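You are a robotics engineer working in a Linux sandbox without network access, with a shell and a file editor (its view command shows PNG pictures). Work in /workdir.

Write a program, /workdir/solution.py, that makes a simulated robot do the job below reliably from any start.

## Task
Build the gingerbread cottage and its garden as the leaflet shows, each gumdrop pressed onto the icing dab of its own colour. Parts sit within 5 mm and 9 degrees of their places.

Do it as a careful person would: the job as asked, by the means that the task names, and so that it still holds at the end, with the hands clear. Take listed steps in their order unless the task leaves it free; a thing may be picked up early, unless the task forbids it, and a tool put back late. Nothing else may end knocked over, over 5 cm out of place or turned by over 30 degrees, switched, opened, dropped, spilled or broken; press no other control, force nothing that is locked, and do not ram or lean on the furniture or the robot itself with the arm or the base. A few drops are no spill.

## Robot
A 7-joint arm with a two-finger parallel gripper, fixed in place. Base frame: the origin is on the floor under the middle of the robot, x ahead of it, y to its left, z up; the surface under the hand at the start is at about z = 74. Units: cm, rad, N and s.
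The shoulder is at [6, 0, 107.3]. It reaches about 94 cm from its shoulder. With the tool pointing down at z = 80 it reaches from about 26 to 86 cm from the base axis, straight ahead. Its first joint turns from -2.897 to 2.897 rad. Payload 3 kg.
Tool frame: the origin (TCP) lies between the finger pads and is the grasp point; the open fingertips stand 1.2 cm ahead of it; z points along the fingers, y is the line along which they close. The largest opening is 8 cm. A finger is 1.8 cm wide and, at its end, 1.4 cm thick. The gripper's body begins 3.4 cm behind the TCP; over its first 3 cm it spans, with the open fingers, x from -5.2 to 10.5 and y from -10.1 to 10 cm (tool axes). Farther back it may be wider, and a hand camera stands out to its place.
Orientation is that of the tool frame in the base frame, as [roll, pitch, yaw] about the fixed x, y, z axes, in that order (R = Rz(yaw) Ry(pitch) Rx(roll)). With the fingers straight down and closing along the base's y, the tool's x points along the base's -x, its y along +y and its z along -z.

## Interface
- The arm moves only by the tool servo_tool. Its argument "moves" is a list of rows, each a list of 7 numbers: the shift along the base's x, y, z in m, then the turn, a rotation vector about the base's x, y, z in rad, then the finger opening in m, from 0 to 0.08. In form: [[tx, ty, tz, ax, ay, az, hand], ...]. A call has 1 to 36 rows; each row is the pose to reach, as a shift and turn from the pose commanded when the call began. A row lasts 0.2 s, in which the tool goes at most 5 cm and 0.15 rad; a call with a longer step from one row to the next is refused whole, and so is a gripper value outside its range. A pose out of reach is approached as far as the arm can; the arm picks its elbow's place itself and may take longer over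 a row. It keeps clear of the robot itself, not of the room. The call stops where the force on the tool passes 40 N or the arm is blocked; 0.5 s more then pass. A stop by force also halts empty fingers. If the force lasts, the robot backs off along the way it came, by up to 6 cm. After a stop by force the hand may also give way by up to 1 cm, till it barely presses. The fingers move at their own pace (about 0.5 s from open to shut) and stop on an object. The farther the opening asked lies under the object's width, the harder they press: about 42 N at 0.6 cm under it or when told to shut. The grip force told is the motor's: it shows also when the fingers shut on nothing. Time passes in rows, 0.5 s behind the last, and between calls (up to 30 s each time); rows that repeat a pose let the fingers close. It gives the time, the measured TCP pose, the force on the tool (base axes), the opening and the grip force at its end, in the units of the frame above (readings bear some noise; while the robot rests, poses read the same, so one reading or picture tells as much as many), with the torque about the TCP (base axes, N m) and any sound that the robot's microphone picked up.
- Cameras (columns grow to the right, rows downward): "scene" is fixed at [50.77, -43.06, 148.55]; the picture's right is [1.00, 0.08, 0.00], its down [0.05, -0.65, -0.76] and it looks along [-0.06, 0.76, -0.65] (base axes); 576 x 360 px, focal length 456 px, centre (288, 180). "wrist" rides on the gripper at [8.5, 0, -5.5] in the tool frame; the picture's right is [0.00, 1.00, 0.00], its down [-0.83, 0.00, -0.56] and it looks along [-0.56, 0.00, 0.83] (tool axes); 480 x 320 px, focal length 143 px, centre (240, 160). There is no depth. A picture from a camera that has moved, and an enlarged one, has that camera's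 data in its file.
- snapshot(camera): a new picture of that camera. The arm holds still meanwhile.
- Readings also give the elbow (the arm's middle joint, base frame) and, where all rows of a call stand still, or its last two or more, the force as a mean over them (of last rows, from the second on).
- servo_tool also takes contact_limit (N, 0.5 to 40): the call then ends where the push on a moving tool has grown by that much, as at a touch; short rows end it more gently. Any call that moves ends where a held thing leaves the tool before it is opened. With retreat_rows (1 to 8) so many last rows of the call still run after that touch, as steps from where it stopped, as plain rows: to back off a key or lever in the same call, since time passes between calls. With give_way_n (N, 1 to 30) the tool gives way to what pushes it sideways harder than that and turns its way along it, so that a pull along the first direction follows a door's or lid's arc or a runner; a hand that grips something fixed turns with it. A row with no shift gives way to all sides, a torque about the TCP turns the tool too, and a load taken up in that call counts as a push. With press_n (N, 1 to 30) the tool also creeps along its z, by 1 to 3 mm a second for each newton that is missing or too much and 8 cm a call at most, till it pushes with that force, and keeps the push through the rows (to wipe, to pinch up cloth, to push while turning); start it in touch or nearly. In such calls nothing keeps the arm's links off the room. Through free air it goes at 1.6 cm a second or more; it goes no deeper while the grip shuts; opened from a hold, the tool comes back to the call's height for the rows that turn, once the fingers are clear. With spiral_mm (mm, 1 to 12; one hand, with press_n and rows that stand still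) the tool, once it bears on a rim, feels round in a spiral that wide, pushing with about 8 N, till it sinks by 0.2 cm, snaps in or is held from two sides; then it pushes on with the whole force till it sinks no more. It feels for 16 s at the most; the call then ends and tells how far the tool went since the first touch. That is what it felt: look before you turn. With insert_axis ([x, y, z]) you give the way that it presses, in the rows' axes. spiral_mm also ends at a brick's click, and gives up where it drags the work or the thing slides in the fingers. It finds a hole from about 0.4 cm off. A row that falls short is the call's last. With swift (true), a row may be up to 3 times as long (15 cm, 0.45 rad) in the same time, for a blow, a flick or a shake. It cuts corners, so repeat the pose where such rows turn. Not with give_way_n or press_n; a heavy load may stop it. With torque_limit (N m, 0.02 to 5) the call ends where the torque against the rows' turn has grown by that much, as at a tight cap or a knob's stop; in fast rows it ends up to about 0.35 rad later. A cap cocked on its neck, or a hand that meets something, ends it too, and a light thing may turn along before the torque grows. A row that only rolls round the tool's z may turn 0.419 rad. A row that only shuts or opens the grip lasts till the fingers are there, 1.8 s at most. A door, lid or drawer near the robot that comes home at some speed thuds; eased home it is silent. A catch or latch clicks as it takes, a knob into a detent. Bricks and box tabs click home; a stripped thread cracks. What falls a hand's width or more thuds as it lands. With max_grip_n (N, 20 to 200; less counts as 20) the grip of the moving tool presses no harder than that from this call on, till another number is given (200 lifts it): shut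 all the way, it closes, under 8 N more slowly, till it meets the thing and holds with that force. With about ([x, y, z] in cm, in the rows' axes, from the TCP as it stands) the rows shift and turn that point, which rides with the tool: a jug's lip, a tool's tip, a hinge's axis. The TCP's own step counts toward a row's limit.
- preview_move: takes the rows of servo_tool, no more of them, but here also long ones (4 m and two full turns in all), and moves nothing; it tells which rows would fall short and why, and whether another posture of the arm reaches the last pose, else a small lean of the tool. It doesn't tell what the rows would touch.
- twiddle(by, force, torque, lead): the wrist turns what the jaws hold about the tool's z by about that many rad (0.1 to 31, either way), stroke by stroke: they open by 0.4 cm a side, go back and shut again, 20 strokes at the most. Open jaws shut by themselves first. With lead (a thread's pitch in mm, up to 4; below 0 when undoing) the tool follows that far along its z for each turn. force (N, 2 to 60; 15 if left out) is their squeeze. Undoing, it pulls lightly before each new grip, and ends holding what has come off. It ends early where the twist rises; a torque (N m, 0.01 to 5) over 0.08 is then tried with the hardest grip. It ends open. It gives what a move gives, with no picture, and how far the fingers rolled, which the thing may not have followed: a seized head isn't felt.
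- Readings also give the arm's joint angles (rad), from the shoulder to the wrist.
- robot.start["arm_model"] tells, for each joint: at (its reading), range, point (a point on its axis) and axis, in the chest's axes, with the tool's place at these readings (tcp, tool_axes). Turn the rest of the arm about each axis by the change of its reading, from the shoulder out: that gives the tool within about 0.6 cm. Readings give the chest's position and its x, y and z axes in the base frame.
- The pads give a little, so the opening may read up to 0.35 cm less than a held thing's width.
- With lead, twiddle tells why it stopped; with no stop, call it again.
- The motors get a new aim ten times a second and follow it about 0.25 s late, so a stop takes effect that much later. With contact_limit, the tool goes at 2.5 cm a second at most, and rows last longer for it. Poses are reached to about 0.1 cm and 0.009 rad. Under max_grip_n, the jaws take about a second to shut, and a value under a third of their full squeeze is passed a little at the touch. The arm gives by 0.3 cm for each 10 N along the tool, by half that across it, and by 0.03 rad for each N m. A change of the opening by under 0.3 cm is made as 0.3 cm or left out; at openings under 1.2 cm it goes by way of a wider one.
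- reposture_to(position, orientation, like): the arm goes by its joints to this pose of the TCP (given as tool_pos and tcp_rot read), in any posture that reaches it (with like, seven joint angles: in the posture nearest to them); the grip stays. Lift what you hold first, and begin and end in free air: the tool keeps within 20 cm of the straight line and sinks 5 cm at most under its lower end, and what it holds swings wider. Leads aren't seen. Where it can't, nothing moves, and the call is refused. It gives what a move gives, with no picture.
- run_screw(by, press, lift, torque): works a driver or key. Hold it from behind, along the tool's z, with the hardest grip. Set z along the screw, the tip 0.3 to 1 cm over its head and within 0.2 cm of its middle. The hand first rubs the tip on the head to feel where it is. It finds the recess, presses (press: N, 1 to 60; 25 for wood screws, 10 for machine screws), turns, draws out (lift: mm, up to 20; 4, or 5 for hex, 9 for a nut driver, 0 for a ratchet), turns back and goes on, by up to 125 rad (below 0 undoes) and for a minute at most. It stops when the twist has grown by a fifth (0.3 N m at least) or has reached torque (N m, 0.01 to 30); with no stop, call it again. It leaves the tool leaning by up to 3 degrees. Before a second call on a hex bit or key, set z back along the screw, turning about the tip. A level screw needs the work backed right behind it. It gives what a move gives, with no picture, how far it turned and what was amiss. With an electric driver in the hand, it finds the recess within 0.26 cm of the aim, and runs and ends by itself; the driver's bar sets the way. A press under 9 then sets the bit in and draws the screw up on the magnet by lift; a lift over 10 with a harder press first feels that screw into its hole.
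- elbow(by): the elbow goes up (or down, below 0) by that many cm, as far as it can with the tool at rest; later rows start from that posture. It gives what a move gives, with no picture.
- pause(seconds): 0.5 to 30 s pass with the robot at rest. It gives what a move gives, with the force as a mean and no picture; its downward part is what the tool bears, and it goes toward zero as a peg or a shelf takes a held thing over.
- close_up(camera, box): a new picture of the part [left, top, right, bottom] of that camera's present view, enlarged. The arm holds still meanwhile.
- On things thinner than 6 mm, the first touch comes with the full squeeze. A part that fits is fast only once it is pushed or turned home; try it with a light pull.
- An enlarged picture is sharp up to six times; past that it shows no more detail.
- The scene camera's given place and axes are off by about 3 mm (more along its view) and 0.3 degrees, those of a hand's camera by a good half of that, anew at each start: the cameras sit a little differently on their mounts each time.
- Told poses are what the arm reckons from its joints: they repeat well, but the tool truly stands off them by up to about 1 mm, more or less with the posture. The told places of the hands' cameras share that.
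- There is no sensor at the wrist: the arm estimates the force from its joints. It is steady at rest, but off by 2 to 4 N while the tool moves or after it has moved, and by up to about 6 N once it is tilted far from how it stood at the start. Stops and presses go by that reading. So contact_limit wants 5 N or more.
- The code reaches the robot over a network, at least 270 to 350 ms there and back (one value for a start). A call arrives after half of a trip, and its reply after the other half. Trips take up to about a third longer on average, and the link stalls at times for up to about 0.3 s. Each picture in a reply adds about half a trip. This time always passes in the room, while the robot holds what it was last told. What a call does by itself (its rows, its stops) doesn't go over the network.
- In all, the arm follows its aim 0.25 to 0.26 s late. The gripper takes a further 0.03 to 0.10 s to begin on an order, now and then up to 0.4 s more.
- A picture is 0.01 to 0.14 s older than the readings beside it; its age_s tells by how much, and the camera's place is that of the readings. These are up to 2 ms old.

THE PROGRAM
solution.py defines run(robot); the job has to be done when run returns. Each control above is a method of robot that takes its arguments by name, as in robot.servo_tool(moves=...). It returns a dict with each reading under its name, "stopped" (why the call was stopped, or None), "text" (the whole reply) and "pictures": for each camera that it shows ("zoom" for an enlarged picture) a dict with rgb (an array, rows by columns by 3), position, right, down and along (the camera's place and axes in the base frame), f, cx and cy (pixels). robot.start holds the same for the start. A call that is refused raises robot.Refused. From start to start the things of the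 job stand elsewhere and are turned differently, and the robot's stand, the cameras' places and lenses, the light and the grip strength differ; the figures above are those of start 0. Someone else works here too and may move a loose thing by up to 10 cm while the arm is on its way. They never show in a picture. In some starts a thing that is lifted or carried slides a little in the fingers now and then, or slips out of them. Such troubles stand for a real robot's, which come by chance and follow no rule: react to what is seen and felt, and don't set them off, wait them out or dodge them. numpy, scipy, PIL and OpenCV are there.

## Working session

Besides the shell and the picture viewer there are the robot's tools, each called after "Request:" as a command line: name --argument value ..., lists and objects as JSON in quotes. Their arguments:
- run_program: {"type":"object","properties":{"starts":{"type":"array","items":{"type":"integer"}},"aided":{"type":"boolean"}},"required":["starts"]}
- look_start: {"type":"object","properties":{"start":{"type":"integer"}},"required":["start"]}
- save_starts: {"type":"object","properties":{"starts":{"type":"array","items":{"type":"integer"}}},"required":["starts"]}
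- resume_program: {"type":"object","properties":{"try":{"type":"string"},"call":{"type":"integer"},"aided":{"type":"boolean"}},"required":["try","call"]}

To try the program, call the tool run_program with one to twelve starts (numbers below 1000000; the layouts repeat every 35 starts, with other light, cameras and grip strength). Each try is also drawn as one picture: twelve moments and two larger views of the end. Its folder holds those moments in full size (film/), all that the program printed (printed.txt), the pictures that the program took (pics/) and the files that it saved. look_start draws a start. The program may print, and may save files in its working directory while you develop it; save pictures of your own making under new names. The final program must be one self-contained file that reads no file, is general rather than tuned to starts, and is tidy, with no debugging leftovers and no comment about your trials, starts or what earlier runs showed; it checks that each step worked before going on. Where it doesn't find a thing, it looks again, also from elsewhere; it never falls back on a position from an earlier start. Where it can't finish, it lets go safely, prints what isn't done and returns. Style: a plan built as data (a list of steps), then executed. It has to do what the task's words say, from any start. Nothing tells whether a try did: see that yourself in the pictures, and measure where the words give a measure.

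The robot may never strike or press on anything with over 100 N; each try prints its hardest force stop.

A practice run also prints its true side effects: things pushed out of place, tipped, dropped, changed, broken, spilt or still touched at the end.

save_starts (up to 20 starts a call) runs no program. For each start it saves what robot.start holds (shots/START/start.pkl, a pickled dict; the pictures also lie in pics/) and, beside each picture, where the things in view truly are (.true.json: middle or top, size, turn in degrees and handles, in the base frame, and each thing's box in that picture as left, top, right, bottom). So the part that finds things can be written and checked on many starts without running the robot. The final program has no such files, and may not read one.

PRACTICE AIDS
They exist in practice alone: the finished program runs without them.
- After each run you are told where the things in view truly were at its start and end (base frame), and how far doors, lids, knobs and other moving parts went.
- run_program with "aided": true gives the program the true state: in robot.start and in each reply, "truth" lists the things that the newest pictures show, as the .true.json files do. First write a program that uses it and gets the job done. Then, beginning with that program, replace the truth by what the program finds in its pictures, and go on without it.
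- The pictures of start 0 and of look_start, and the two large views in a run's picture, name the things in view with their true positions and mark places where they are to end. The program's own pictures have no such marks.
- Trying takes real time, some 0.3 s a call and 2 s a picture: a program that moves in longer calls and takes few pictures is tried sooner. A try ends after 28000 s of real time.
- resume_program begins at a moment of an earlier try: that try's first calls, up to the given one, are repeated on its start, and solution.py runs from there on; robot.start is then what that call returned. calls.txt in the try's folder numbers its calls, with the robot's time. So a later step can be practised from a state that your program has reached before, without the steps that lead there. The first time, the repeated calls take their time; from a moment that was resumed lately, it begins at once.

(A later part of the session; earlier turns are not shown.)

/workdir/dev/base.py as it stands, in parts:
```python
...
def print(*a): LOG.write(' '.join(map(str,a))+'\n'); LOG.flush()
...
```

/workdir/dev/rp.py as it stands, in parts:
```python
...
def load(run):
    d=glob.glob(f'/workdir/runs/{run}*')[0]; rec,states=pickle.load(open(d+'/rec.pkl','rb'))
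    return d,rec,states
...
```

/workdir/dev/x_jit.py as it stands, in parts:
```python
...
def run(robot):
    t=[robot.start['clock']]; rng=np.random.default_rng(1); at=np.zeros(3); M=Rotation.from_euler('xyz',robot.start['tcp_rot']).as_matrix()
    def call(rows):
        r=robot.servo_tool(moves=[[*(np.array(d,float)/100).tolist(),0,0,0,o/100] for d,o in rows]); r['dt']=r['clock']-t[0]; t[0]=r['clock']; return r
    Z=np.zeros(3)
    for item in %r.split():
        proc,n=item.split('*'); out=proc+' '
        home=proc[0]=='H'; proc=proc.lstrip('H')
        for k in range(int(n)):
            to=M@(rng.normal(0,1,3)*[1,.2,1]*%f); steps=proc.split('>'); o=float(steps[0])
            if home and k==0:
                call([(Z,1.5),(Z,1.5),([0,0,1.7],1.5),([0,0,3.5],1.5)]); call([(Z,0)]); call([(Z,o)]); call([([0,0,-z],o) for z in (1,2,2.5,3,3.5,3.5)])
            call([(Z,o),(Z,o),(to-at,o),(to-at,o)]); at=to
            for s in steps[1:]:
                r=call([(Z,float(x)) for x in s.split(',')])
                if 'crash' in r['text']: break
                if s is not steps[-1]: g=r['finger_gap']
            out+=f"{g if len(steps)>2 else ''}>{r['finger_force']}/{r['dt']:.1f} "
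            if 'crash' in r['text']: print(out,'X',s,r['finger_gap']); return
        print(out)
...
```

Request:
run_program --starts '[165,163,182]' --aided true

```text
start 165: the program ran to its end; ended at 348 s after 286 calls; force stops 0; side effects: none; picture: runs/149_start165/film.png
truly, at the start (base frame, cm): iced cake board middle [46.6, 54.2, 75.1], turned -39.0 degrees; gingerbread side wall middle [28.7, 70.6, 78.2], turned 47.0 degrees; doorway gable middle [23.2, 75.9, 79.7], turned 47.0 degrees; gingerbread roof panel middle [15.0, 58.2, 75.0], turned 57.0 degrees; gingerbread fence middle [63.2, 41.2, 76.9], turned 58.0 degrees; gingerbread side wall middle [31.5, 68.0, 78.2], turned 47.0 degrees; window gable middle [26.0, 73.3, 79.7], turned 47.0 degrees; gingerbread roof panel middle [7.0, 73.7, 75.0], turned -53.0 degrees; gingerbread fence middle [66.3, 39.3, 76.9], turned 58.0 degrees; forked tree half middle [75.5, 33.6, 78.8], turned 58.0 degrees; pointed tree half middle [72.4, 35.5, 79.1], turned 58.0 degrees; red gingerbread door middle [69.4, 37.4, 77.3], turned 58.0 degrees; wafer roll middle [63.5, 9.3, 74.7], turned -89.0 degrees; red gumdrop middle [37.4, 34.5, 75.0], turned -15.0 degrees; yellow gumdrop middle [29.6, 37.8, 75.0], turned -78.0 degrees; green gumdrop middle [55.6, 35.0, 75.5], turned 47.0 degrees
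truly, at the end (base frame, cm): iced cake board middle [46.6, 54.2, 75.1], turned -39.0 degrees; gingerbread side wall middle [28.7, 70.6, 78.2], turned 47.0 degrees; doorway gable middle [23.2, 75.9, 79.7], turned 47.0 degrees; gingerbread roof panel middle [15.0, 58.2, 75.0], turned 57.0 degrees; gingerbread fence middle [63.2, 41.2, 76.9], turned 58.0 degrees; gingerbread side wall middle [31.5, 68.0, 78.2], turned 47.0 degrees; window gable middle [26.0, 73.3, 79.7], turned 47.0 degrees; gingerbread roof panel middle [7.0, 73.7, 75.0], turned -53.0 degrees; gingerbread fence middle [66.3, 39.3, 76.9], turned 58.0 degrees; forked tree half middle [75.5, 33.6, 78.8], turned 58.0 degrees; pointed tree half middle [72.4, 35.5, 79.1], turned 58.0 degrees; red gingerbread door middle [69.4, 37.4, 77.3], turned 58.0 degrees; wafer roll middle [63.5, 9.3, 74.7], turned -89.0 degrees; red gumdrop middle [37.4, 34.5, 75.0], turned -15.0 degrees; yellow gumdrop middle [29.6, 37.8, 75.0], turned -78.0 degrees; green gumdrop middle [55.6, 35.0, 75.5], turned 47.0 degrees

start 163: the program ran to its end; ended at 354 s after 286 calls; force stops 0; side effects: none; picture: runs/149_start163/film.png
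truly, at the start (base frame, cm): iced cake board middle [48.7, 44.6, 75.1], turned -48.0 degrees; gingerbread side wall middle [35.7, 67.6, 78.2], turned 23.0 degrees; doorway gable middle [32.8, 74.6, 79.7], turned 23.0 degrees; gingerbread roof panel middle [22.4, 55.3, 75.0], turned 21.0 degrees; gingerbread fence middle [74.7, 39.5, 76.9], turned 26.0 degrees; gingerbread side wall middle [37.2, 64.1, 78.2], turned 23.0 degrees; window gable middle [34.2, 71.1, 79.7], turned 23.0 degrees; gingerbread roof panel middle [16.1, 82.7, 75.0], turned -71.0 degrees; gingerbread fence middle [76.3, 36.2, 76.9], turned 26.0 degrees; forked tree half middle [81.1, 26.5, 78.8], turned 26.0 degrees; pointed tree half middle [79.5, 29.8, 79.1], turned 26.0 degrees; red gingerbread door middle [77.9, 33.0, 77.3], turned 26.0 degrees; wafer roll middle [41.4, 25.8, 74.7], turned -130.0 degrees; red gumdrop middle [55.2, 24.1, 75.0], turned 162.0 degrees; yellow gumdrop middle [28.2, 40.3, 75.0], turned -168.0 degrees; green gumdrop middle [57.8, 15.7, 75.0], turned 34.0 degrees
truly, at the end (base frame, cm): iced cake board middle [48.7, 44.6, 75.1], turned -48.0 degrees; gingerbread side wall middle [35.7, 67.6, 78.2], turned 23.0 degrees; doorway gable middle [32.8, 74.6, 79.7], turned 23.0 degrees; gingerbread roof panel middle [22.4, 55.3, 75.0], turned 21.0 degrees; gingerbread fence middle [74.7, 39.5, 76.9], turned 26.0 degrees; gingerbread side wall middle [37.2, 64.1, 78.2], turned 23.0 degrees; window gable middle [34.2, 71.1, 79.7], turned 23.0 degrees; gingerbread roof panel middle [16.1, 82.7, 75.0], turned -71.0 degrees; gingerbread fence middle [76.3, 36.2, 76.9], turned 26.0 degrees; forked tree half middle [81.1, 26.5, 78.8], turned 26.0 degrees; pointed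 tree half middle [79.5, 29.8, 79.1], turned 26.0 degrees; red gingerbread door middle [77.9, 33.0, 77.3], turned 26.0 degrees; wafer roll middle [41.4, 25.8, 74.7], turned -130.0 degrees; red gumdrop middle [55.2, 24.1, 75.0], turned 162.0 degrees; yellow gumdrop middle [28.2, 40.3, 75.0], turned -168.0 degrees; green gumdrop middle [57.8, 15.7, 75.0], turned 34.0 degrees

start 182: the program ran to its end; ended at 341 s after 286 calls; force stops 0; side effects: none; picture: runs/149_start182/film.png
truly, at the start (base frame, cm): iced cake board middle [42.8, 43.3, 75.1], turned -51.0 degrees; gingerbread side wall middle [24.8, 60.1, 78.2], turned 39.0 degrees; doorway gable middle [20.1, 66.0, 79.7], turned 39.0 degrees; gingerbread roof panel middle [-1.6, 68.9, 75.0], turned -123.0 degrees; gingerbread fence middle [67.7, 30.5, 76.9], turned 41.0 degrees; gingerbread side wall middle [27.2, 57.1, 78.2], turned 39.0 degrees; window gable middle [22.4, 63.0, 79.7], turned 39.0 degrees; gingerbread roof panel middle [13.4, 79.7, 75.0], turned -24.0 degrees; gingerbread fence middle [70.1, 27.8, 76.9], turned 41.0 degrees; forked tree half middle [77.2, 19.6, 78.8], turned 41.0 degrees; pointed tree half middle [74.8, 22.4, 79.1], turned 41.0 degrees; red gingerbread door middle [72.5, 25.1, 77.3], turned 41.0 degrees; wafer roll middle [77.1, 8.7, 74.7], turned 158.0 degrees; red gumdrop middle [69.1, 3.1, 75.0], turned -178.0 degrees; yellow gumdrop middle [37.1, 25.6, 75.0], turned -160.0 degrees; green gumdrop middle [56.9, 13.6, 75.5], turned -89.0 degrees
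truly, at the end (base frame, cm): iced cake board middle [42.8, 43.3, 75.1], turned -51.0 degrees; gingerbread side wall middle [24.8, 60.1, 78.2], turned 39.0 degrees; doorway gable middle [20.1, 66.0, 79.7], turned 39.0 degrees; gingerbread roof panel middle [-1.6, 68.9, 75.0], turned -123.0 degrees; gingerbread fence middle [67.7, 30.5, 76.9], turned 41.0 degrees; gingerbread side wall middle [27.2, 57.1, 78.2], turned 39.0 degrees; window gable middle [22.4, 63.0, 79.7], turned 39.0 degrees; gingerbread roof panel middle [13.4, 79.7, 75.0], turned -24.0 degrees; gingerbread fence middle [70.1, 27.8, 76.9], turned 41.0 degrees; forked tree half middle [77.2, 19.6, 78.8], turned 41.0 degrees; pointed tree half middle [74.8, 22.4, 79.1], turned 41.0 degrees; red gingerbread door middle [72.5, 25.1, 77.3], turned 41.0 degrees; wafer roll middle [77.1, 8.7, 74.7], turned 158.0 degrees; red gumdrop middle [69.1, 3.1, 75.0], turned -178.0 degrees; yellow gumdrop middle [37.1, 25.6, 75.0], turned -160.0 degrees; green gumdrop middle [56.9, 13.6, 75.5], turned -89.0 degrees
```

```bash
cd /workdir; cat > dev/st7.py <<'E'
import sys,glob
for d in sorted(glob.glob(f'runs/{sys.argv[1]}_*')):
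    R=[eval(l) for l in open(d+'/stat.txt')]; print(d,R[0][2]); last=None
    for pre,a,h,p,r in R:
        if pre!=last: print('\n ' if last else ' ',str(pre).ljust(11),end=''); last=pre
        print(f"{round(p[-1][0]*100)}>{round(r[0]*100)}{'*' if r[2]>1.45 else ' '}".rjust(8),end='')
    print()
print(' '*13+''.join(f'{a:7.2f} ' for a in sorted({r[1] for r in R})))
E
python3 dev/st7.py 149
```

```text
runs/149_start163 (0.0, 18.3, 1.3)
  (1.5,)      152>41  152>41  152>41  152>41  152>41  152>41  152>59  152>59  152>59  152>59  152>59  152>59  152>59 
  (1.5, 1.0)  100>41  100>41  100>41  100>41  100>41  100>44  100>59  100>63  100>59  100>55* 100>59  100>59  100>59*
  (1.5, 1.2)  118>41  118>41  118>41  118>41  118>41  118>41  118>59  118>59  118>59  118>59  118>59  118>59  118>59 
  (1.3,)      129>41  129>41  129>41  129>41  129>41* 129>41  129>59  129>59  129>59  129>59  129>59  129>59  129>59 
  (1.3, 0.9)  100>41  100>41  100>41  100>41  100>41  100>41* 100>59  100>59* 100>59  100>59* 100>59* 100>59* 100>63*
  (1.7, 0.9)  100>41  100>41  100>41  100>41  100>41  100>55  100>44* 100>59* 100>59  100>59* 100>59* 100>59* 100>59*
runs/149_start165 (0.0, 16.6, 1.3)
  (1.5,)      150>41  150>41  150>41  150>41  150>41  150>41  150>60  150>60  150>60  150>60  150>60  150>60  150>60 
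  (1.5, 1.0)   99>41   99>41   99>41   99>41   99>41   99>41   99>53   99>60   99>60   99>60   99>60*  99>60*  99>73*
  (1.5, 1.2)  120>41  120>41  120>41  120>41  120>41  120>41  120>60  120>60  120>60  120>60  120>60  120>60  120>60 
  (1.3,)      130>41  130>41  130>41  130>41  130>41  130>41  130>60  130>60  130>60  130>60  130>60  130>60  130>60 
  (1.3, 0.9)   99>41   99>41   99>41   99>41   99>41   99>41   99>53*  99>60   99>57   99>53   99>60*  99>73*  99>77*
  (1.7, 0.9)   99>41   99>41   99>41   99>41   99>41   99>41*  99>62   99>60   99>57   99>62*  99>60*  99>62*  99>77 
runs/149_start182 (0.0, 32.7, 1.5)
  (1.5,)      151>41  151>41  151>41  151>41  151>41  151>41  151>59  151>59  151>59  151>59  151>59  151>59  151>59 
  (1.5, 1.0)  100>41  100>41  100>41  100>41  100>41  100>46  100>59* 100>57  100>57  100>65* 100>59* 100>59* 100>65 
  (1.5, 1.2)  119>41  119>41  119>41  119>41  119>41  119>41  119>59  119>59  119>59  119>59  119>59  119>59  119>59 
  (1.3,)      130>41  130>41  130>41  130>41  130>41  130>41  130>59  130>59  130>59  130>59  130>59  130>59  130>59 
  (1.3, 0.9)  100>41  100>41  100>41  100>41  100>41  100>57  100>46  100>46  100>65  100>59* 100>59  100>65  100>65*
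  (1.7, 0.9)  100>41  100>41  100>41  100>41  100>41  100>54  100>46  100>54  100>65  100>59  100>65* 100>73  100>78*
                0.34    0.37    0.40    0.43    0.46    0.49    0.52    0.55    0.58    0.61    0.64    0.67    0.70 
```

```bash
cd /workdir; for d in runs/137_*; do echo -n "${d#runs/137_start} full=$(python3 - <<E
import pickle
rec,_=pickle.load(open('$d/rec.pkl','rb'))
print([r['finger_force'] for k,kw,r in rec if k=='servo_tool' and kw['moves'][-1][6]==0][:3],end='')
E
): "; grep ' gripped' $d/log.txt | awk '{printf "%s/%s ",$3,$4}'; echo; done
```

```text
161 full=[23.5, 24.9, 25.1]: 0.61/6.6 0.61/6.7 0.61/6.5 0.61/6.5 0.58/5.3 0.55/4.9 1.65/9.9 1.65/10.2 1.36/6.4 0.61/6.6 0.58/6.3 0.61/6.3 0.61/6.2 1.94/11.6 1.94/12.4 1.94/10.7 1.97/9.7 1.94/12.2 
163 full=[18.9, 19.1, 18.8]: 0.59/4.7 0.59/5.0 0.59/4.8 0.67/22.3 
164 full=[26.4, 28.6, 28.8]: 0.59/7.6 0.59/7.3 0.59/7.5 0.59/7.4 0.56/6.1 
165 full=[20.6, 20.7, 20.5]: 0.6/5.5 0.6/5.3 0.41/0.0 
166 full=[33.1, 33.7, 33.0]: 0.6/8.3 0.6/8.1 0.6/8.7 0.6/9.0 0.57/6.8 1.64/17.3 1.64/17.1 1.3/10.7 0.6/8.4 0.6/8.0 0.6/7.4 0.6/8.8 0.6/7.5 0.6/8.4 0.6/8.0 0.6/8.2 1.92/15.5 1.92/11.5 1.92/15.4 1.95/15.6 
179 full=[29.4, 31.5, 32.1]: 0.6/8.2 0.6/7.9 0.6/8.4 0.6/8.5 0.58/6.5 1.68/7.3 1.66/8.2 1.32/6.7 0.6/8.4 0.6/7.7 0.6/7.8 0.6/7.8 1.92/10.4 1.92/11.1 1.94/12.0 1.94/12.1 
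181 full=[28.0, 30.8, 30.3]: 0.61/7.7 0.61/7.6 0.61/8.0 0.61/7.8 0.54/6.2 1.66/7.6 1.66/7.5 1.33/6.2 0.59/8.0 0.59/7.6 0.59/7.4 0.59/7.3 0.61/7.8 1.92/10.4 1.98/7.1 1.95/11.2 1.94/11.3 
182 full=[33.6, 33.6, 33.2]: 0.59/8.7 0.59/8.9 0.59/9.0 0.59/8.9 0.57/7.5 1.65/17.1 1.65/16.4 1.3/10.5 0.59/8.8 0.59/7.7 0.59/8.7 0.59/8.7 1.92/11.3 1.92/11.7 1.94/15.8 1.94/15.8 
184 full=[18.5, 18.6, 18.6]: 0.61/4.9 0.61/4.5 0.61/4.8 0.61/4.8 0.58/4.3 0.58/4.2 1.68/4.5 1.68/4.5 1.33/4.2 0.58/4.7 
185 full=[19.8, 22.1, 22.1]: 0.61/5.1 0.61/5.1 0.61/5.4 0.61/5.7 0.57/4.5 1.67/10.9 1.67/11.7 1.33/7.4 0.61/5.8 0.61/5.3 0.61/5.5 0.61/5.8 1.94/9.7 1.94/10.1 1.98/10.5 1.98/10.5 
187 full=[25.5, 25.8, 25.6]: 0.6/6.8 0.6/6.7 0.6/6.5 0.6/6.4 0.58/6.0 1.66/6.4 1.66/6.6 1.34/5.8 0.6/6.3 0.6/6.4 0.6/6.9 0.6/6.7 1.96/5.4 1.92/9.1 1.98/5.8 1.96/5.3 
190 full=[19.5, 19.3, 19.2]: 0.59/5.5 0.59/4.6 0.59/5.7 0.59/5.0 0.59/4.9 1.65/8.3 1.68/7.7 1.36/4.8 0.59/5.0 0.59/4.9 0.59/5.2 0.73/21.1 
```

```bash
cd /workdir; cat > solution.py <<'E'
def run(robot):
    t=[robot.start['clock']]
    def go(*v,**kw):
        r=robot.servo_tool(moves=[[0,0,0,0,0,0,o/100] for o in v],**kw); dt=r['clock']-t[0]; t[0]=r['clock']
        print(v,kw,r['finger_gap'],r['finger_force'],round(dt,1),'CRASH' if 'crash' in r['text'] else '',r['stopped'])
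        return 'crash' in r['text']
    go(.49) or go(.15) or go(.15,.15,.15) or go(0) or go(0,0,0)
E
grep gripped runs/137_start163/log.txt runs/137_start187/log.txt | head -9
```

```text
runs/137_start163/log.txt:30 gripped 0.59 4.7
runs/137_start163/log.txt:59 gripped 0.59 5.0
runs/137_start163/log.txt:88 gripped 0.59 4.8
runs/137_start163/log.txt:110 gripped 0.67 22.3
runs/137_start187/log.txt:29 gripped 0.6 6.8
runs/137_start187/log.txt:60 gripped 0.6 6.7
runs/137_start187/log.txt:90 gripped 0.6 6.5
runs/137_start187/log.txt:115 gripped 0.6 6.4
runs/137_start187/log.txt:137 gripped 0.58 6.0
```

Request:
resume_program --try "137_start163" --call 90 --aided true

```text
start 163: the program ran to its end; ended at 191 s after 5 calls; force stops 0; side effects: gb gable1 is still touched; picture: runs/150_start163/film.png
truly, at the start (base frame, cm): iced cake board middle [48.7, 44.6, 75.1], turned -48.0 degrees; gingerbread side wall middle [35.7, 67.6, 78.2], turned 23.0 degrees; doorway gable middle [32.8, 74.6, 79.7], turned 23.0 degrees; gingerbread roof panel middle [22.4, 55.3, 75.0], turned 21.0 degrees; gingerbread fence middle [74.7, 39.5, 76.9], turned 26.0 degrees; gingerbread side wall middle [37.2, 64.1, 78.2], turned 23.0 degrees; window gable middle [34.2, 71.1, 79.7], turned 23.0 degrees; gingerbread roof panel middle [16.1, 82.7, 75.0], turned -71.0 degrees; gingerbread fence middle [76.3, 36.2, 76.9], turned 26.0 degrees; forked tree half middle [81.1, 26.5, 78.8], turned 26.0 degrees; pointed tree half middle [79.5, 29.8, 79.1], turned 26.0 degrees; red gingerbread door middle [77.9, 33.0, 77.3], turned 26.0 degrees; wafer roll middle [41.4, 25.8, 74.7], turned -130.0 degrees; red gumdrop middle [55.2, 24.1, 75.0], turned 162.0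 degrees; yellow gumdrop middle [28.2, 40.3, 75.0], turned -168.0 degrees; green gumdrop middle [57.8, 15.7, 75.0], turned 34.0 degrees
truly, at the end (base frame, cm): iced cake board middle [48.7, 44.6, 75.1], turned -48.0 degrees; gingerbread side wall middle [51.1, 47.1, 78.4], turned 42.0 degrees; doorway gable middle [32.8, 74.6, 79.7], turned 23.0 degrees; gingerbread roof panel middle [22.4, 55.3, 75.0], turned 21.0 degrees; gingerbread fence middle [74.7, 39.5, 76.9], turned 26.0 degrees; gingerbread side wall middle [45.5, 53.3, 78.4], turned 42.0 degrees; window gable middle [34.3, 71.0, 83.2], turned 22.0 degrees; gingerbread roof panel middle [16.1, 82.7, 75.0], turned -71.0 degrees; gingerbread fence middle [76.3, 36.2, 76.9], turned 26.0 degrees; forked tree half middle [81.1, 26.5, 78.8], turned 26.0 degrees; pointed tree half middle [79.5, 29.8, 79.1], turned 26.0 degrees; red gingerbread door middle [77.9, 33.0, 77.3], turned 26.0 degrees; wafer roll middle [41.4, 25.8, 74.7], turned -130.0 degrees; red gumdrop middle [55.2, 24.1, 75.0], turned 162.0 degrees; green gumdrop middle [57.8, 15.7, 75.0], turned 34.0 degrees; purple gumdrop middle [69.2, 28.5, 75.5], turned -56.0 degrees
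(0.49,) {} 0.59 4.5 1.0  None
(0.15,) {} 0.59 4.9 5.8  None
(0.15, 0.15, 0.15) {} 0.59 4.7 1.4  None
(0,) {} 0.59 4.9 5.8  None
(0, 0, 0) {} 0.59 4.7 1.5  None
```

```bash
cd /workdir; cat > solution.py <<'E'
def run(robot):
    t=[robot.start['clock']]; first=[1]
    def go(*v,dz=0,**kw):
        r=robot.servo_tool(moves=[[0,0,dz/100*(k+1),0,0,0,o/100] for k,o in enumerate(v)],**kw); dt=r['clock']-t[0]; t[0]=r['clock']
        print(v,dz,kw,r['finger_gap'],r['finger_force'],round(dt,1),'CRASH' if 'crash' in r['text'] else '',r['stopped'])
        if dt>3 and first[0]: first[0]=0; print(r['text'][:900])
        return 'crash' in r['text']
    go(0) or go(.49) or go(0,dz=.3) or go(0,0,0,dz=.1) or go(0,max_grip_n=20) or go(0,0,0) or go(0,max_grip_n=200) or go(0,0,0)
E
```

```text
(no output)
```

Request:
resume_program --try "137_start163" --call 90 --aided true

```text
start 163: the program ran to its end; ended at 186 s after 5 calls; force stops 0; side effects: gb gable1 broken; bit~0/0 is still touched; picture: runs/151_start163/film.png
truly, at the start (base frame, cm): iced cake board middle [48.7, 44.6, 75.1], turned -48.0 degrees; gingerbread side wall middle [35.7, 67.6, 78.2], turned 23.0 degrees; doorway gable middle [32.8, 74.6, 79.7], turned 23.0 degrees; gingerbread roof panel middle [22.4, 55.3, 75.0], turned 21.0 degrees; gingerbread fence middle [74.7, 39.5, 76.9], turned 26.0 degrees; gingerbread side wall middle [37.2, 64.1, 78.2], turned 23.0 degrees; window gable middle [34.2, 71.1, 79.7], turned 23.0 degrees; gingerbread roof panel middle [16.1, 82.7, 75.0], turned -71.0 degrees; gingerbread fence middle [76.3, 36.2, 76.9], turned 26.0 degrees; forked tree half middle [81.1, 26.5, 78.8], turned 26.0 degrees; pointed tree half middle [79.5,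 29.8, 79.1], turned 26.0 degrees; red gingerbread door middle [77.9, 33.0, 77.3], turned 26.0 degrees; wafer roll middle [41.4, 25.8, 74.7], turned -130.0 degrees; red gumdrop middle [55.2, 24.1, 75.0], turned 162.0 degrees; yellow gumdrop middle [28.2, 40.3, 75.0], turned -168.0 degrees; green gumdrop middle [57.8, 15.7, 75.0], turned 34.0 degrees
truly, at the end (base frame, cm): iced cake board middle [48.7, 44.6, 75.1], turned -48.0 degrees; gingerbread side wall middle [51.1, 47.1, 78.4], turned 42.0 degrees; doorway gable middle [32.8, 74.6, 79.7], turned 23.0 degrees; gingerbread roof panel middle [22.4, 55.3, 75.0], turned 21.0 degrees; gingerbread fence middle [74.7, 39.5, 76.9], turned 26.0 degrees; gingerbread side wall middle [45.5, 53.3, 78.4], turned 42.0 degrees; window gable middle [7.5, -2015.3, -5995.1], turned 22.0 degrees; gingerbread roof panel middle [16.1, 82.7, 75.0], turned -71.0 degrees; gingerbread fence middle [76.3, 36.2, 76.9], turned 26.0 degrees; forked tree half middle [81.1, 26.5, 78.8], turned 26.0 degrees; pointed tree half middle [79.5, 29.8, 79.1], turned 26.0 degrees; red gingerbread door middle [77.9, 33.0, 77.3], turned 26.0 degrees; wafer roll middle [41.4, 25.8, 74.7], turned -130.0 degrees; red gumdrop middle [55.2, 24.1, 75.0], turned 162.0 degrees; green gumdrop middle [57.8, 15.7, 75.0], turned 34.0 degrees; purple gumdrop middle [69.2, 28.5, 75.5], turned -56.0 degrees
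(0,) 0 {} 0.59 4.5 5.8  None
clock: 181.1
tool_pos: [34.36, 71.01, 87.29]
tcp_rot: [3.142, 0.003, -2.751]
contact_force: [0.8, 0.2, -1.4]
mean force: [0.66, 0.31, -1.3]
ft_torque: [-0.04, -0.09, -0.05]
finger_gap: 0.59
finger_force: 4.5
joint angles: [1.086, 0.93, 0.164, 1.164, -0.154, 1.058, 0.867]
elbow: [18.92, 27.3, 119.69]
joints allow a turn about the tool's z of: [1.396, -4.712]
chest position: [0.0, -0.03, 107.31]
chest axes: [[1.0, 0.0, 0.0], [0.0, 1.0, 0.0], [0.0, 0.0, 1.0]]
(0.49,) 0 {} 0.59 4.9 1.1  None
(0,) 0.3 {} 0.59 4.7 1.0  None
(0, 0, 0) 0.1 {} 0.59 4.9 1.4  None
(0,) 0 {'max_grip_n': 20} 0.0 4.7 1.1 CRASH stopped in row 1: the held thing left the tool; the commanded pose is now the measured one
```

```bash
cd /workdir; for d in runs/12[0-9]_* runs/13[01]_*; do [ -f $d/stat.txt ] && { echo "== ${d#runs/}"; cut -c1-125 $d/stat.txt | head -22; }; done | head -c 12000
```

```text
== 120_start182
wall 0 m.76,a.45 0.81 0.59 9.2 1.4 0
wall 1 m.76,a.45 0.81 0.59 9.6 1.5 0
wall 2 m.76,a.45 0.81 0.41 0.0 1.2 1
wall 0 u.55 1.0 0.57 7.8 1.0 0
wall 1 u.55 0.97 0.41 0.0 1.3 1
window 0 y.15 1.0 0.41 0.1 1.5 1
doorway 0 m.70,a.39 0.59 0.59 17.0 1.9 1
== 120_start185
wall 0 m.76,a.45 0.8 0.61 6.0 1.5 0
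wall 1 m.76,a.45 0.8 0.61 7.0 1.5 0
wall 2 m.76,a.45 0.8 0.61 5.6 1.6 0
wall 3 m.76,a.45 0.8 0.42 0.0 1.5 1
wall 0 u.55 0.99 0.61 5.1 1.4 0
wall 1 u.55 0.99 0.42 0.1 1.3 1
window 0 y.15 0.99 0.0 5.5 1.0 1
doorway 0 m.70,a.39 0.61 0.61 10.8 1.7 1
== 121_start182
wall 0 p1.0,m.66,a.28 0.65/0.1 0.19 0.0 1.6 1
wall 0 m.70,a.28 0.62/0.1 0.19 0.0 1.4 1
window 0 p1.0,m.66,a.2 0.65/0.0 0.0 8.4 1.3 1
doorway 0 m.76,a.45,u.8 0.81/0.1 0.59 8.4 1.5 0
doorway 1 m.76,a.45,u.8 0.78/0.0 0.57 9.5 1.5 0
doorway 2 m.76,a.45,u.8 0.78/0.0 0.57 9.1 1.5 1
== 121_start185
wall 0 p1.0,m.66,a.28 0.61/0.3 0.19 0.0 1.6 1
skip wall the big rack isn't in sight
skip window gable the big rack isn't in sight
skip doorway gable the big rack isn't in sight
== 122_start182
wall 0 u-1.2 1.0/0.1 0.41 0.0 1.8 1
wall 0 a.51 1.0/0.0 0.59 0.1 1.8 1
window 0 m.76,a.5 0.81/0.1 0.59 8.7 1.5 0
window 1 m.76,a.5 0.81/0.1 0.41 0.2 1.3 1
doorway 0 m.66,a.35 0.62/1.1 0.59 21.5 1.5 1
== 122_start185
wall 0 a.51 0.99/0.0 0.61 0.1 2.1 1
wall 0 u-1.2 0.99/0.1 0.42 0.0 1.3 1
window 0 r.09 0.99/0.0 0.42 0.1 1.3 1
doorway 0 m0,g20 1.48/0.0 0.61 27.9 1.7 1
== 123_start182
.43:0.59/12.8/1.7X
1.0:1.0/0.0/1.2 .43:0.59/42.9/1.0
1.0:1.0/0.1/1.2 .43:0.59/43.0/1.2
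1.0:1.0/0.1/1.2 .43:0.59/13.3/1.7
1.0:1.0/0.1/1.2 .43:0.59/13.4/1.7
1.0:1.0/0.1/1.2 .43:0.59/13.2/1.7
1.0:1.0/0.0/1.2 .43:0.59/43.1/1.0
1.0:1.0/0.0/1.2 .43:0.59/12.8/1.7
1.0:1.0/0.0/1.2 .43:0.59/43.2/1.4
1.0:1.0/0.1/1.1 .35:0.59/21.9/1.9
1.0:1.0/0.1/1.2 .35:0.59/21.6/1.5
1.0:1.0/0.0/1.5 .35:0.59/21.4/1.9
.8:0.81/0.0/1.4 .43:0.59/42.7/1.5
.8:0.81/0.1/1.5 .43:0.59/43.2/1.2
.8:0.81/0.1/1.2 .43:0.59/12.9/1.5
.8:0.81/0.1/1.2 .43:0.59/12.5/1.5
1.0:1.0/0.0/1.1 .5:0.59/6.3/1.4
1.0:1.0/0.1/1.2 .5:0.59/8.8/1.7
1.0:1.0/0.0/1.2 .5:0.59/43.0/1.2
1.2:1.19/0.1/1.4 .43:0.59/12.9/1.8
1.2:1.19/0.0/1.2 .43:0.59/43.0/1.0
1.2:1.19/0.1/1.5 .43:0.59/13.5/1.7
== 124_start185
.43:0.61/8.4/1.8X
1.0:0.99/0.1/1.5 .43:0.61/27.6/1.0
1.0:0.99/0.0/1.2 .43:0.61/27.8/1.3
1.0:0.99/0.1/1.3 .43:0.61/28.1/1.2
1.0:0.99/0.0/1.3 .43:0.61/28.5/1.0
1.0:0.99/0.1/1.5 .43:0.61/9.0/1.8
1.0:0.99/0.0/1.3 .43:0.61/27.9/1.4
1.0:0.99/0.1/1.2 .43:0.61/8.7/1.8
1.0:0.99/0.1/1.2 .43:0.61/8.4/1.8
1.0:0.99/0.0/1.4 .35:0.61/14.5/1.6
1.0:0.99/0.0/1.4 .35:0.61/14.5/2.0
1.0:0.99/0.0/1.2 .35:0.61/13.6/2.0
.8:0.8/0.1/1.5 .43:0.61/27.8/1.5
.8:0.8/0.1/1.2 .43:0.61/8.1/1.7
.8:0.8/0.0/1.2 .43:0.61/27.9/1.5
.8:0.8/0.1/1.3 .43:0.61/8.2/1.6
1.0:0.99/0.1/1.2 .5:0.61/5.2/1.8
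1.0:0.99/0.1/1.2 .5:0.61/5.7/1.8
1.0:0.99/0.1/1.2 .5:0.61/5.7/2.1
1.2:1.22/0.1/1.8 .43:0.61/27.8/1.4
1.2:1.22/0.0/1.5 .43:0.61/8.7/1.8
1.2:1.22/0.0/1.5 .43:0.61/8.5/1.8
== 125_start182
(0.59, 12.8, 1.6999999999999886, True)
1.0>.43          43/1.0 43/1.2 13/1.7 13/1.7 13/1.7
1.0>.46          9/1.0 8/1.2 9/1.1 9/1.2 9/1.0
1.0>.40          17/1.9 17/1.7 43/1.0 17/1.9 17/1.6
1.0>.55          0/5.8 6/1.4 1/5.8 0/5.8 0/5.8
1.0>.43z.05      43/1.0 43/1.0 13/1.7 43/1.4 12/1.8
1.0>.5z.05       9/1.7 43/1.2 9/1.9 8/1.9 8/2.1
1.0>.55z.05      6/1.1 6/1.4 1/1.2 6/1.3 42/1.6
1.0>.38z.05      17/1.9 18/1.8 17/1.7 17/1.5 17/1.8
1.0>.43z.05n3    13/2.1 13/1.9 13/2.1 13/2.0 13/1.9
1.0>.43n2        13/1.9 13/1.8 12/1.9 13/1.9 12/1.8
1.0>.43z.15      13/1.5 12/1.5 13/1.5 12/1.5 13/1.5
1.5>.43          43/1.2 13/1.7 43/1.0 43/1.1 43/1.4
1.5>.5           9/1.2 8/1.2 8/1.2 9/1.4 8/1.2
1.5>.5z.05       9/1.2 8/1.0 8/1.2 9/1.2 8/1.2
1.0>.7,.43z.05   11/1.9 43/2.3 11/1.4 13/1.8 43/1.9
1.0>.43,.6z.05   9/1.4 8/1.1 9/1.4 9/1.2 8/1.2
1.0>.6           0/1.4(0.65) 0/1.5 0/1.2(0.65) 0/1.3(0.68) 0/1.5
1.0>.6>.5        9/1.5 0/1.0(0.65) 9/1.5 8/1.7 9/1.7
1.0>.43g20       43/1.0 43/1.1 13/1.8 13/1.7 42/1.2
1.0>.5g20        8/1.9 0/1.8(0.7) 7/1.0 0/1.2(0.81) 43/2.2
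1.0>0g20         21/1.7 22/1.7 22/1.7 21/1.7 21/1.7
== 126_start181
(0.77, 32.2, 1.0999999999999943, True)
1.0>.43          0/1.3(0.45) 0/1.2(0.46) 0/1.5(0.5) 0/1.3(0.38) 0/1.3(0.5)
1.0>.46          0/1.3(0.45) 0/1.1(0.48) 0/1.5(0.51) 0/1.3(0.42) 0/1.3(0.42)
1.0>.40          0/1.0(0.45) 0/1.2(0.5) 0/1.1(0.35) 0/1.2(0.5) 0/1.0(0.35)
1.0>.55          0/1.6(0.46) 0/1.6 0/1.6 0/1.5(0.46) 0/1.5
1.0>.43z.05      0/1.7(0.5) 0/1.3(0.38) 0/1.3(0.38) 0/1.5(0.51) 0/1.3(0.43)
1.0>.5z.05       0/1.1(0.46) 0/1.5(0.43) 0/1.1(0.45) 0/1.5(0.4) 0/1.4(0.42)
1.0>.55z.05      0/1.5 0/1.6 0/1.3(0.46) 0/1.5(0.48) 0/1.5(0.51)
1.0>.38z.05      0/1.5(0.42) 0/1.2(0.42) 0/1.2(0.45) 0/1.3(0.3) 0/1.3(0.38)
1.0>.43z.05n3    0/1.6(0.35) 0/1.9(0.45) 0/1.8(0.5) 0/1.7(0.37) 0/1.8(0.43)
1.0>.43n2        0/1.3(0.46) 0/1.7(0.37) 0/1.5(0.4) 0/1.3(0.4) 0/1.3(0.4)
1.0>.43z.15      0/1.0(0.4) 0/1.1(0.4) 0/1.1(0.42) 0/1.6(0.42) 0/1.1(0.43)
1.5>.43          0/1.5(0.46) 0/1.2(0.53) 0/1.3(0.46) 0/1.2(0.51) 0/1.1(0.43)
1.5>.5           0/1.2(0.46) 0/1.3(0.54) 0/1.1(0.46) 0/1.3(0.54) 0/1.1(0.5)
1.5>.5z.05       0/1.3 0/1.3 0/1.1 0/1.2(0.54) 0/1.3(0.5)
1.0>.7,.43z.05   0/2.0(0.35) 0/1.5(0.43) 0/1.4(0.46) 0/2.0(1.23) 0/1.4(0.5)
1.0>.43,.6z.05   0/1.3(0.64) 0/1.4(0.5) 0/2.0(0.66) 0/2.0(0.64) 0/1.3(0.48)
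1.0>.6           0/1.6 0/1.6 0/1.6(0.67) 0/1.5(0.51) 0/1.4
1.0>.6>.5        0/1.1(0.66) 0/1.1(0.64) 0/1.1(0.67) 0/1.5(0.42) 0/1.1
1.0>.43g20       0/1.0(0.43) 0/1.3(0.46) 0/2.9(0.45) 0/1.2(0.5) 0/1.5(0.37)
1.0>.5g20        0/1.3(0.88) 0/2.1(0.69) 0/1.2(0.75) 0/1.3(0.45) 0/1.9(0.66)
1.0>0g20         30/1.1(0.0) 11/1.3(0.0) 23/1.1(0.0) 23/1.2(0.0) 23/1.3(0.0)
== 127_start182
(0.59, 12.8, 1.6999999999999886, True)
1.0>.43,.6z.05   9/1.2 8/1.2 9/1.3 9/1.2 9/1.2 9/1.4
1.0>.43,.55z.05  43/1.4 43/1.4 44/1.2 43/1.4 43/1.4 44/1.2
1.0>.43,.5z.05   9/1.3 8/1.4 9/1.2 8/1.4 9/1.4 8/1.4
1.0>.43,.46z.05  13/1.9 13/1.8 13/1.9 12/1.9 13/1.8 12/1.9
1.0>.35,.6z.05   1/1.9 0/2.1 0/2.2 0/2.2 0/1.7 0/1.9
1.0>.35,.5z.05   9/2.0 9/1.9 9/1.2 8/1.2 9/1.8 8/1.9
1.0>.25,.6z.05   17/1.2 17/1.4 17/1.3 18/1.4 18/1.2 18/1.3
1.0>.43,.6       9/1.4 8/1.2 8/1.3 8/1.4 9/1.2 9/1.4
1.0>.43,.6z.3    8/1.1 8/1.2 9/1.2 8/1.2 8/1.2 9/1.1
1.5>.43,.6z.05   9/1.4 8/1.2 1/1.9 0/1.9 0/1.9 0/2.3
1.5>.35,.6z.05   1/1.7 0/2.1 0/1.7 0/2.1 0/2.1 0/2.2
1.5>.43,.5z.05   9/1.4 9/1.3 9/1.4 8/1.4 8/1.3 9/1.4
.8>.43,.6z.05    0/1.8 0/1.9 0/1.8 0/1.8(0.65) 0/2.2 0/1.8
1.2>.43,.6z.05   0/2.0 1/1.7 0/1.9 1/1.9 1/1.7 0/1.9
1.0>.43,.6z.05>.6n8z.1
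== 128_start185
(0.61, 8.4, 1.8000000000000114, True)
1.0>.43,.6z.05   5/1.2 6/1.4 6/1.4 6/1.4 5/1.5 6/1.4
1.0>.43,.55z.05  28/1.3 28/1.2 28/1.4 28/1.4 28/1.3 28/1.3
1.0>.43,.5z.05   6/1.5 6/1.2 6/1.5 6/1.5 6/1.4 6/1.2
1.0>.43,.46z.05  8/1.9 8/2.0 8/2.2 8/1.9 8/2.0 8/1.9
1.0>.35,.6z.05   6/1.3 6/1.2 0/2.2 0/2.6 0/2.0(0.65) 9/1.3
1.0>.35,.5z.05   6/2.1 5/2.4 5/1.3 6/1.9 6/1.7 5/1.2
1.0>.25,.6z.05   11/1.5 11/1.4 11/1.2 12/1.4 11/1.5 11/1.2
1.0>.43,.6       6/1.3 5/1.5 5/1.2 6/1.2 6/1.4 6/1.2
1.0>.43,.6z.3    5/1.2 5/1.2 6/1.3 6/1.3 6/1.2 6/1.3
1.5>.43,.6z.05   6/1.2 6/1.4 6/1.4 0/2.2 2/1.8 0/2.0
1.5>.35,.6z.05   1/1.7 0/2.2 0/2.2 0/2.1 1/2.3 0/2.1
1.5>.43,.5z.05   5/1.2 5/1.4 6/1.5 6/1.4 6/1.5 5/1.5
.8>.43,.6z.05    0/1.8 0/2.2 0/2.0 5/1.4 0/1.8 0/1.7
1.2>.43,.6z.05   4/1.3 0/2.0 1/2.0 2/2.0 1/1.7 2/2.3
1.0>.43,.6z.05>.6n8z.1
== 129_start182
(0.59, 12.8, 1.6999999999999886, True)
1.0>.43,.47z.3   13/1.9 42/1.1 13/1.8 13/1.7 13/1.7 43/1.3
1.0>.43,.48z.3   9/1.2 9/1.2 9/1.2 9/1.2 9/1.2 8/1.2
1.0>.43,.49z.3   8/1.2 9/1.2 8/1.2 9/1.2 9/1.2 9/1.2
1.0>.43,.51z.3   9/1.2 8/1.2 8/1.2 8/1.1 9/1.7 9/1.2
1.0>.43,.52z.3   9/1.1 9/1.2 8/1.2 8/1.2 9/1.2 9/1.7
1.0>.43,.53z.3   9/1.2 9/1.2 8/1.2 9/1.2 9/1.2 9/1.2
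1.0>.43,.54z.3   4/1.7 5/1.7 4/1.7 4/1.7 4/1.6 5/1.8
1.0>.41,.46z.3   9/1.2 8/1.2 9/1.2 9/1.2 9/1.2 8/1.2
1.0>.40,.47z.3   8/1.2 9/1.2 9/1.1 8/1.2 8/1.2 8/1.2
1.0>.40,.49z.3   8/1.2 8/1.2 9/1.2 9/1.2 8/1.2 8/1.2
1.0>.43,.49      8/1.4 8/1.4 9/1.4 8/1.4 9/1.4 8/1.4
1.0>.42,.49      8/1.2 9/1.2 8/1.3 8/1.4 9/1.2 9/1.2
1.0>.45,.5       9/1.4 9/1.4 9/1.2 8/1.4 9/1.4 9/1.2
1.0>.44          12/1.0 13/1.2 13/1.2 13/1.0 13/1.7 12/1.1
1.0>.45          8/1.2 13/1.0 9/1.0 13/1.6 9/1.2 13/1.0
1.0>.47          8/0.9 9/1.2 8/1.0 9/1.0 8/1.1 9/1.2
1.0>.48          9/1.2 9/1.6 10/1.2 9/1.8 8/1.7 9/1.4
1.0>.49          9/1.7 6/1.2 9/1.2 6/1.2 9/1.2 6/1.1
1.3>.43,.49      9/1.4 9/1.4 9/1.3 8/1.3 8/1.4 8/1.4
1.3>1.0>.43,.49  8/1.3 9/1.4 8/1.4 8/1.4 9/1.4 8/1.3
1.5>.43,.49      9/1.4 8/1.2 9/1.3 8/1.4 8/1.4 8/1.3
== 131_start146
wall 0 a.42,b.49,k1,n8 0.99/0.1 0.61 4.7 1.3 0
wall 1 a.42,b.49,k1,n8 0.99/0.1 0.61 5.4 1.3 0
wall 2 a.42,b.49,k1,n8 0.99/0.1 0.61 4.7 1.5 0
wall 3 a.42,b.49,k1,n8 0.99/0.0 0.61 4.7 1.5 0
wall 4 a.42,b.49,k1,n8 0.99/0.1 0.61 5.2 1.3 0
wall 5 a.42,b.49,k1,n8 0.99/0.1 0.61 5.0 1.6 0
wall 6 a.42,b.49,k1,n8 0.99/0.0 0.61 5.1 1.4 0
wall 7 a.42,b.49,k1,n8 0.99/0.1 0.61 5.1 1.5 0
wall 0 a.42,b.49,n22 0.99/0.0 0.61 5.0 1.4 0
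wall 1 a.42,b.49,n22 0.99/0.0 0.61 4.9 1.3 0
wall 2 a.42,b.49,n22 0.99/0.1 0.61 4.9 1.4 0
wall 3 a.42,b.49,n22 0.99/0.1 0.61 5.3 1.4 0
wall 4 a.42,b.49,n22 0.99/0.1 0.61 5.0 1.5 0
wall 5 a.42,b.49,n22 0.99/0.1 0.61 4.9 1.2 0
wall 6 a.42,b.49,n22 0.99/0.0 0.61 5.0 1.5 0
wall 7 a.42,b.49,n22 0.99/0.1 0.61 4.7 1.4 0
wall 8 a.42,b.49,n22 0.99/0.1 0.61 5.2 1.5 0
wall 9 a.42,b.49,n22 0.99/0.1 0.61 5.2 1.5 0
wall 10 a.42,b.49,n22 0.99/0.1 0.61 4.5 1.5 0
wall 11 a.42,b.49,n22 0.99/0.0 0.61 5.2 1.4 0
wall 12 a.42,b.49,n22 0.99/0.0 0.61 5.3 1.2 0
wall 13 a.42,b.49,n22 0.99/0.1 0.61 4.9 1.5 0
== 131_start182
wall 0 a.42,b.49,k1,n8 1.0/0.1 0.59 8.8 1.4 0
wall 1 a.42,b.49,k1,n8 1.0/0.1 0.59 8.4 1.2 0
wall 2 a.42,b.49,k1,n8 1.0/0.0 0.59 8.1 1.4 0
wall 3 a.42,b.49,k1,n8 1.0/0.1 0.59 8.6 1.4 0
wall 4 a.42,b.49,k1,n8 1.0/0.0 0.59 8.7 1.4 0
wall 5 a.42,b.49,k1,n8 1.0/0.0 0.59 8.7 1.2 0
wall 6 a.42,b.49,k1,n8 1.0/0.0 0.59 8.9 1.4 0
wall 7 a.42,b.49,k1,n8 1.0/0.1 0.59 8.3 1.2 0
wall 0 a.42,b.49,n22 1.0/0.0 0.59 7.9 1.3 0
wall 1 a.42,b.49,n22 1.0/0.1 0.59 8.8 1.4 0
wall 2 a.42,b.49,n22 1.0/0.0 0.59 8.5 1.4 0
wall 3 a.42,b.49,n22 1.0/0.2 0.59 9.3 1.4 0
wall 4 a.42,b.49,n22 1.0/0.0 0.59 8.4 1.4 0
wall 5 a.42,b.49,n22 1.0/0.0 0.59 8.7 1.4 0
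wall 6 a.42,b.49,n22 1.0/0.1 0.59 9.0 1.2 0
wall 7 a.42,b.49,n22 1.0/0.1 0.59 8.6 1.4 0
wall 8 a.42,b.49,n22 1.0/0.0 0.59 8.0 1.2 0
wall 9 a.42,b.49,n22 1.0/0.0 0.59 8.7 1.2 0
wall 10 a.42,b.49,n22 1.0/0.1 0.59 8.0 1.3 0
wall 11 a.42,b.49,n22 1.0/0.0 0.59 9.1 1.2 0
wall 12 a.42,b.49,n22 1.0/0.1 0.59 8.7 1.3 0
wall 13 a.42,b.49,n22 1.0/0.1 0.59 8.9 1.4 0
== 131_start185
wall 0 a.42,b.49,k1,n8 0.99/0.0 0.61 5.4 1.6 0
wall 1 a.42,b.49,k1,n8 0.99/0.0 0.61 5.8 1.4 0
wall 2 a.42,b.49,k1,n8 0.99/0.1 0.61 5.8 1.4 0
wall 3 a.42,b.49,k1,n8 0.99/0.0 0.61 5.2 1.4 0
wall 4 a.42,b.49,k1,n8 0.99/0.0 0.61 6.0 1.5 0
wall 5 a.42,b.49,k1,n8 0.99/0.1 0.61 5.6 1.2 0
wall 6 a.42,b.49,k1,n8 0.99/0.0 0.61 5.1 1.4 0
wall 7 a.42,b.49,k1,n8 0.99/0.0 0.61 5.6 1.4 0
wall 0 a.42,b.49,n22 0.99/0.0 0.61 5.2 1.4 0
wall 1 a.42,b.49,n22 0.99/0.0 0.61 5.6 1.4 0
wall 2 a.42,b.49,n22 0.99/0.1 0.61 5.5 1.4 0
wall 3 a.42,b.49,n22 0.99/0.1 0.61 5.7 1.3 0
wall 4 a.42,b.49,n22 0.99/0.1 0.61 5.7 1.5 0
wall 5 a.42,b.49,n22 0.99/0.1 0.61 5.6 1.4 0
wall 6 a.42,b.49,n22 0.99/0.1 0.61 5.7 1.4 0
wall 7 a.42,b.49,n22 0.99/0.1 0.61 6.0 1.2 0
wall 8 a.42,b.49,n22 0.99/0.1 0.61 5.4 1.4 0
wall 9 a.42,b.49,n22 0.99/0.0 0.61 5.7 1.4 0
wall 10 a.42,b.49,n22 0.99/0.1 0.61 5.4 1.4 0
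wall 11 a.42,b.49,n22 0.99/0.1 0.61 6.0 1.4 0
wall 12 a.42,b.49,n22 0.99/0.1 0.61 5.3 1.5 0
wall 13 a.42,b.49,n22 0.99/0.1 0.61 5.4 1.3 0
```

```bash
cd /workdir; sed -i 's/if home and k==0:/if home:/' dev/x_jit.py; python3 dev/x_jit.py 'H1.5>1.0>.43,.6*3 H1.5>1.0>.43,.53*3 H1.5>1.0>.42,.49*3' .02
```

```text
(no output)
```

Request:
resume_program --try "137_start165" --call 84 --aided true

```text
start 165: the program ran to its end; ended at 177 s after 7 calls; force stops 0; side effects: gb gable1 broken; picture: runs/152_start165/film.png
truly, at the start (base frame, cm): iced cake board middle [46.6, 54.2, 75.1], turned -39.0 degrees; gingerbread side wall middle [28.7, 70.6, 78.2], turned 47.0 degrees; doorway gable middle [23.2, 75.9, 79.7], turned 47.0 degrees; gingerbread roof panel middle [15.0, 58.2, 75.0], turned 57.0 degrees; gingerbread fence middle [63.2, 41.2, 76.9], turned 58.0 degrees; gingerbread side wall middle [31.5, 68.0, 78.2], turned 47.0 degrees; window gable middle [26.0, 73.3, 79.7], turned 47.0 degrees; gingerbread roof panel middle [7.0, 73.7, 75.0], turned -53.0 degrees; gingerbread fence middle [66.3, 39.3, 76.9], turned 58.0 degrees; forked tree half middle [75.5, 33.6, 78.8], turned 58.0 degrees; pointed tree half middle [72.4, 35.5, 79.1], turned 58.0 degrees; red gingerbread door middle [69.4, 37.4, 77.3], turned 58.0 degrees; wafer roll middle [63.5, 9.3, 74.7], turned -89.0 degrees; red gumdrop middle [37.4, 34.5, 75.0], turned -15.0 degrees; yellow gumdrop middle [29.6, 37.8, 75.0], turned -78.0 degrees; green gumdrop middle [55.6, 35.0, 75.5], turned 47.0 degrees
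truly, at the end (base frame, cm): iced cake board middle [46.6, 54.2, 75.1], turned -39.0 degrees; gingerbread side wall middle [48.5, 57.0, 78.4], turned 51.0 degrees; doorway gable middle [23.2, 75.9, 79.7], turned 47.0 degrees; gingerbread fence middle [63.2, 41.2, 76.9], turned 58.0 degrees; gingerbread side wall middle [42.0, 62.3, 78.4], turned 51.0 degrees; window gable middle [3.6, -2011.7, -5995.1], turned 47.0 degrees; gingerbread roof panel middle [7.0, 73.7, 75.0], turned -53.0 degrees; gingerbread fence middle [66.3, 39.3, 76.9], turned 58.0 degrees; forked tree half middle [75.5, 33.6, 78.8], turned 58.0 degrees; pointed tree half middle [72.4, 35.5, 79.1], turned 58.0 degrees; red gingerbread door middle [69.4, 37.4, 77.3], turned 58.0 degrees; wafer roll middle [63.5, 9.3, 74.7], turned -89.0 degrees; red gumdrop middle [37.4, 34.5, 75.0], turned -15.0 degrees; yellow gumdrop middle [29.6, 37.8, 75.0], turned -78.0 degrees; green gumdrop middle [55.6, 35.0, 75.5], turned 47.0 degrees; purple gumdrop middle [45.0, 20.8, 75.0], turned 17.0 degrees
H1.5>1.0>.43,.6 0.99>0.0/1.9  X .43,.6 0.6
```

```bash
cd /workdir; cat > dev/x_off.py <<'E'
"""x_off.py 'offs:proc*n ...': closures (homed above each time) at offsets x,y,d(eeper),w(yaw),r(oll) in tool axes, until a break"""
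import sys
open('/workdir/solution.py','w').write('''
import numpy as np
from scipy.spatial.transform import Rotation as R
def run(robot):
    t=[robot.start['clock']]; M=R.from_euler('xyz',robot.start['tcp_rot']).as_matrix(); cur=[np.zeros(3),np.zeros(3)]
    def call(rows):
        r=robot.servo_tool(moves=[[*((np.array(p,float)-cur[0])/100).tolist(),*(w-cur[1]).tolist(),o/100] for p,w,o in rows])
        cur[:]=np.array(rows[-1][0],float),rows[-1][1]; r['dt']=r['clock']-t[0]; t[0]=r['clock']; return r
    U=np.array([0,0,1.])
    for item in %r.split():
        offs,rest=item.split(':'); proc,n=rest.split('*'); out=item+' '
        o=dict(x=0,y=0,d=0,w=0,r=0); o.update({s[0]:float(s[1:]) for s in offs.split(',') if s})
        p=M@[o['x'],o['y'],o['d']]; w=M@[o['r'],0,o['w']]; steps=proc.split('>'); op=float(steps[0])
        for k in range(int(n)):
            a,b=cur; call([(a,b,1.5),(a,b,1.5),(a+1.7*U,b,1.5),(p+3.5*U,w,1.5)])
            call([(*cur,0)]); call([(*cur,op)]); call([(p+z*U,w,op) for z in (2.5,1.5,1,.5,0,0)])
            g=''
            for s in steps[1:]:
                r=call([(p,w,float(x)) for x in s.split(',')])
                if 'crash' in r['text']: break
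                if s is not steps[-1]: g=r['finger_gap']
            out+=f"{g}>{r['finger_gap']}/{r['finger_force']}/{r['dt']:.1f} "
            if 'crash' in r['text']: print(out,'X'); return
        print(out)
'''%sys.argv[1])
E
P='1.5>1.0>.42,.49'; python3 dev/x_off.py "y.12:$P*2 y.2:$P*2 y.06:$P*2 y-.2:$P*2 y0:$P*2"
```

```text
(no output)
```

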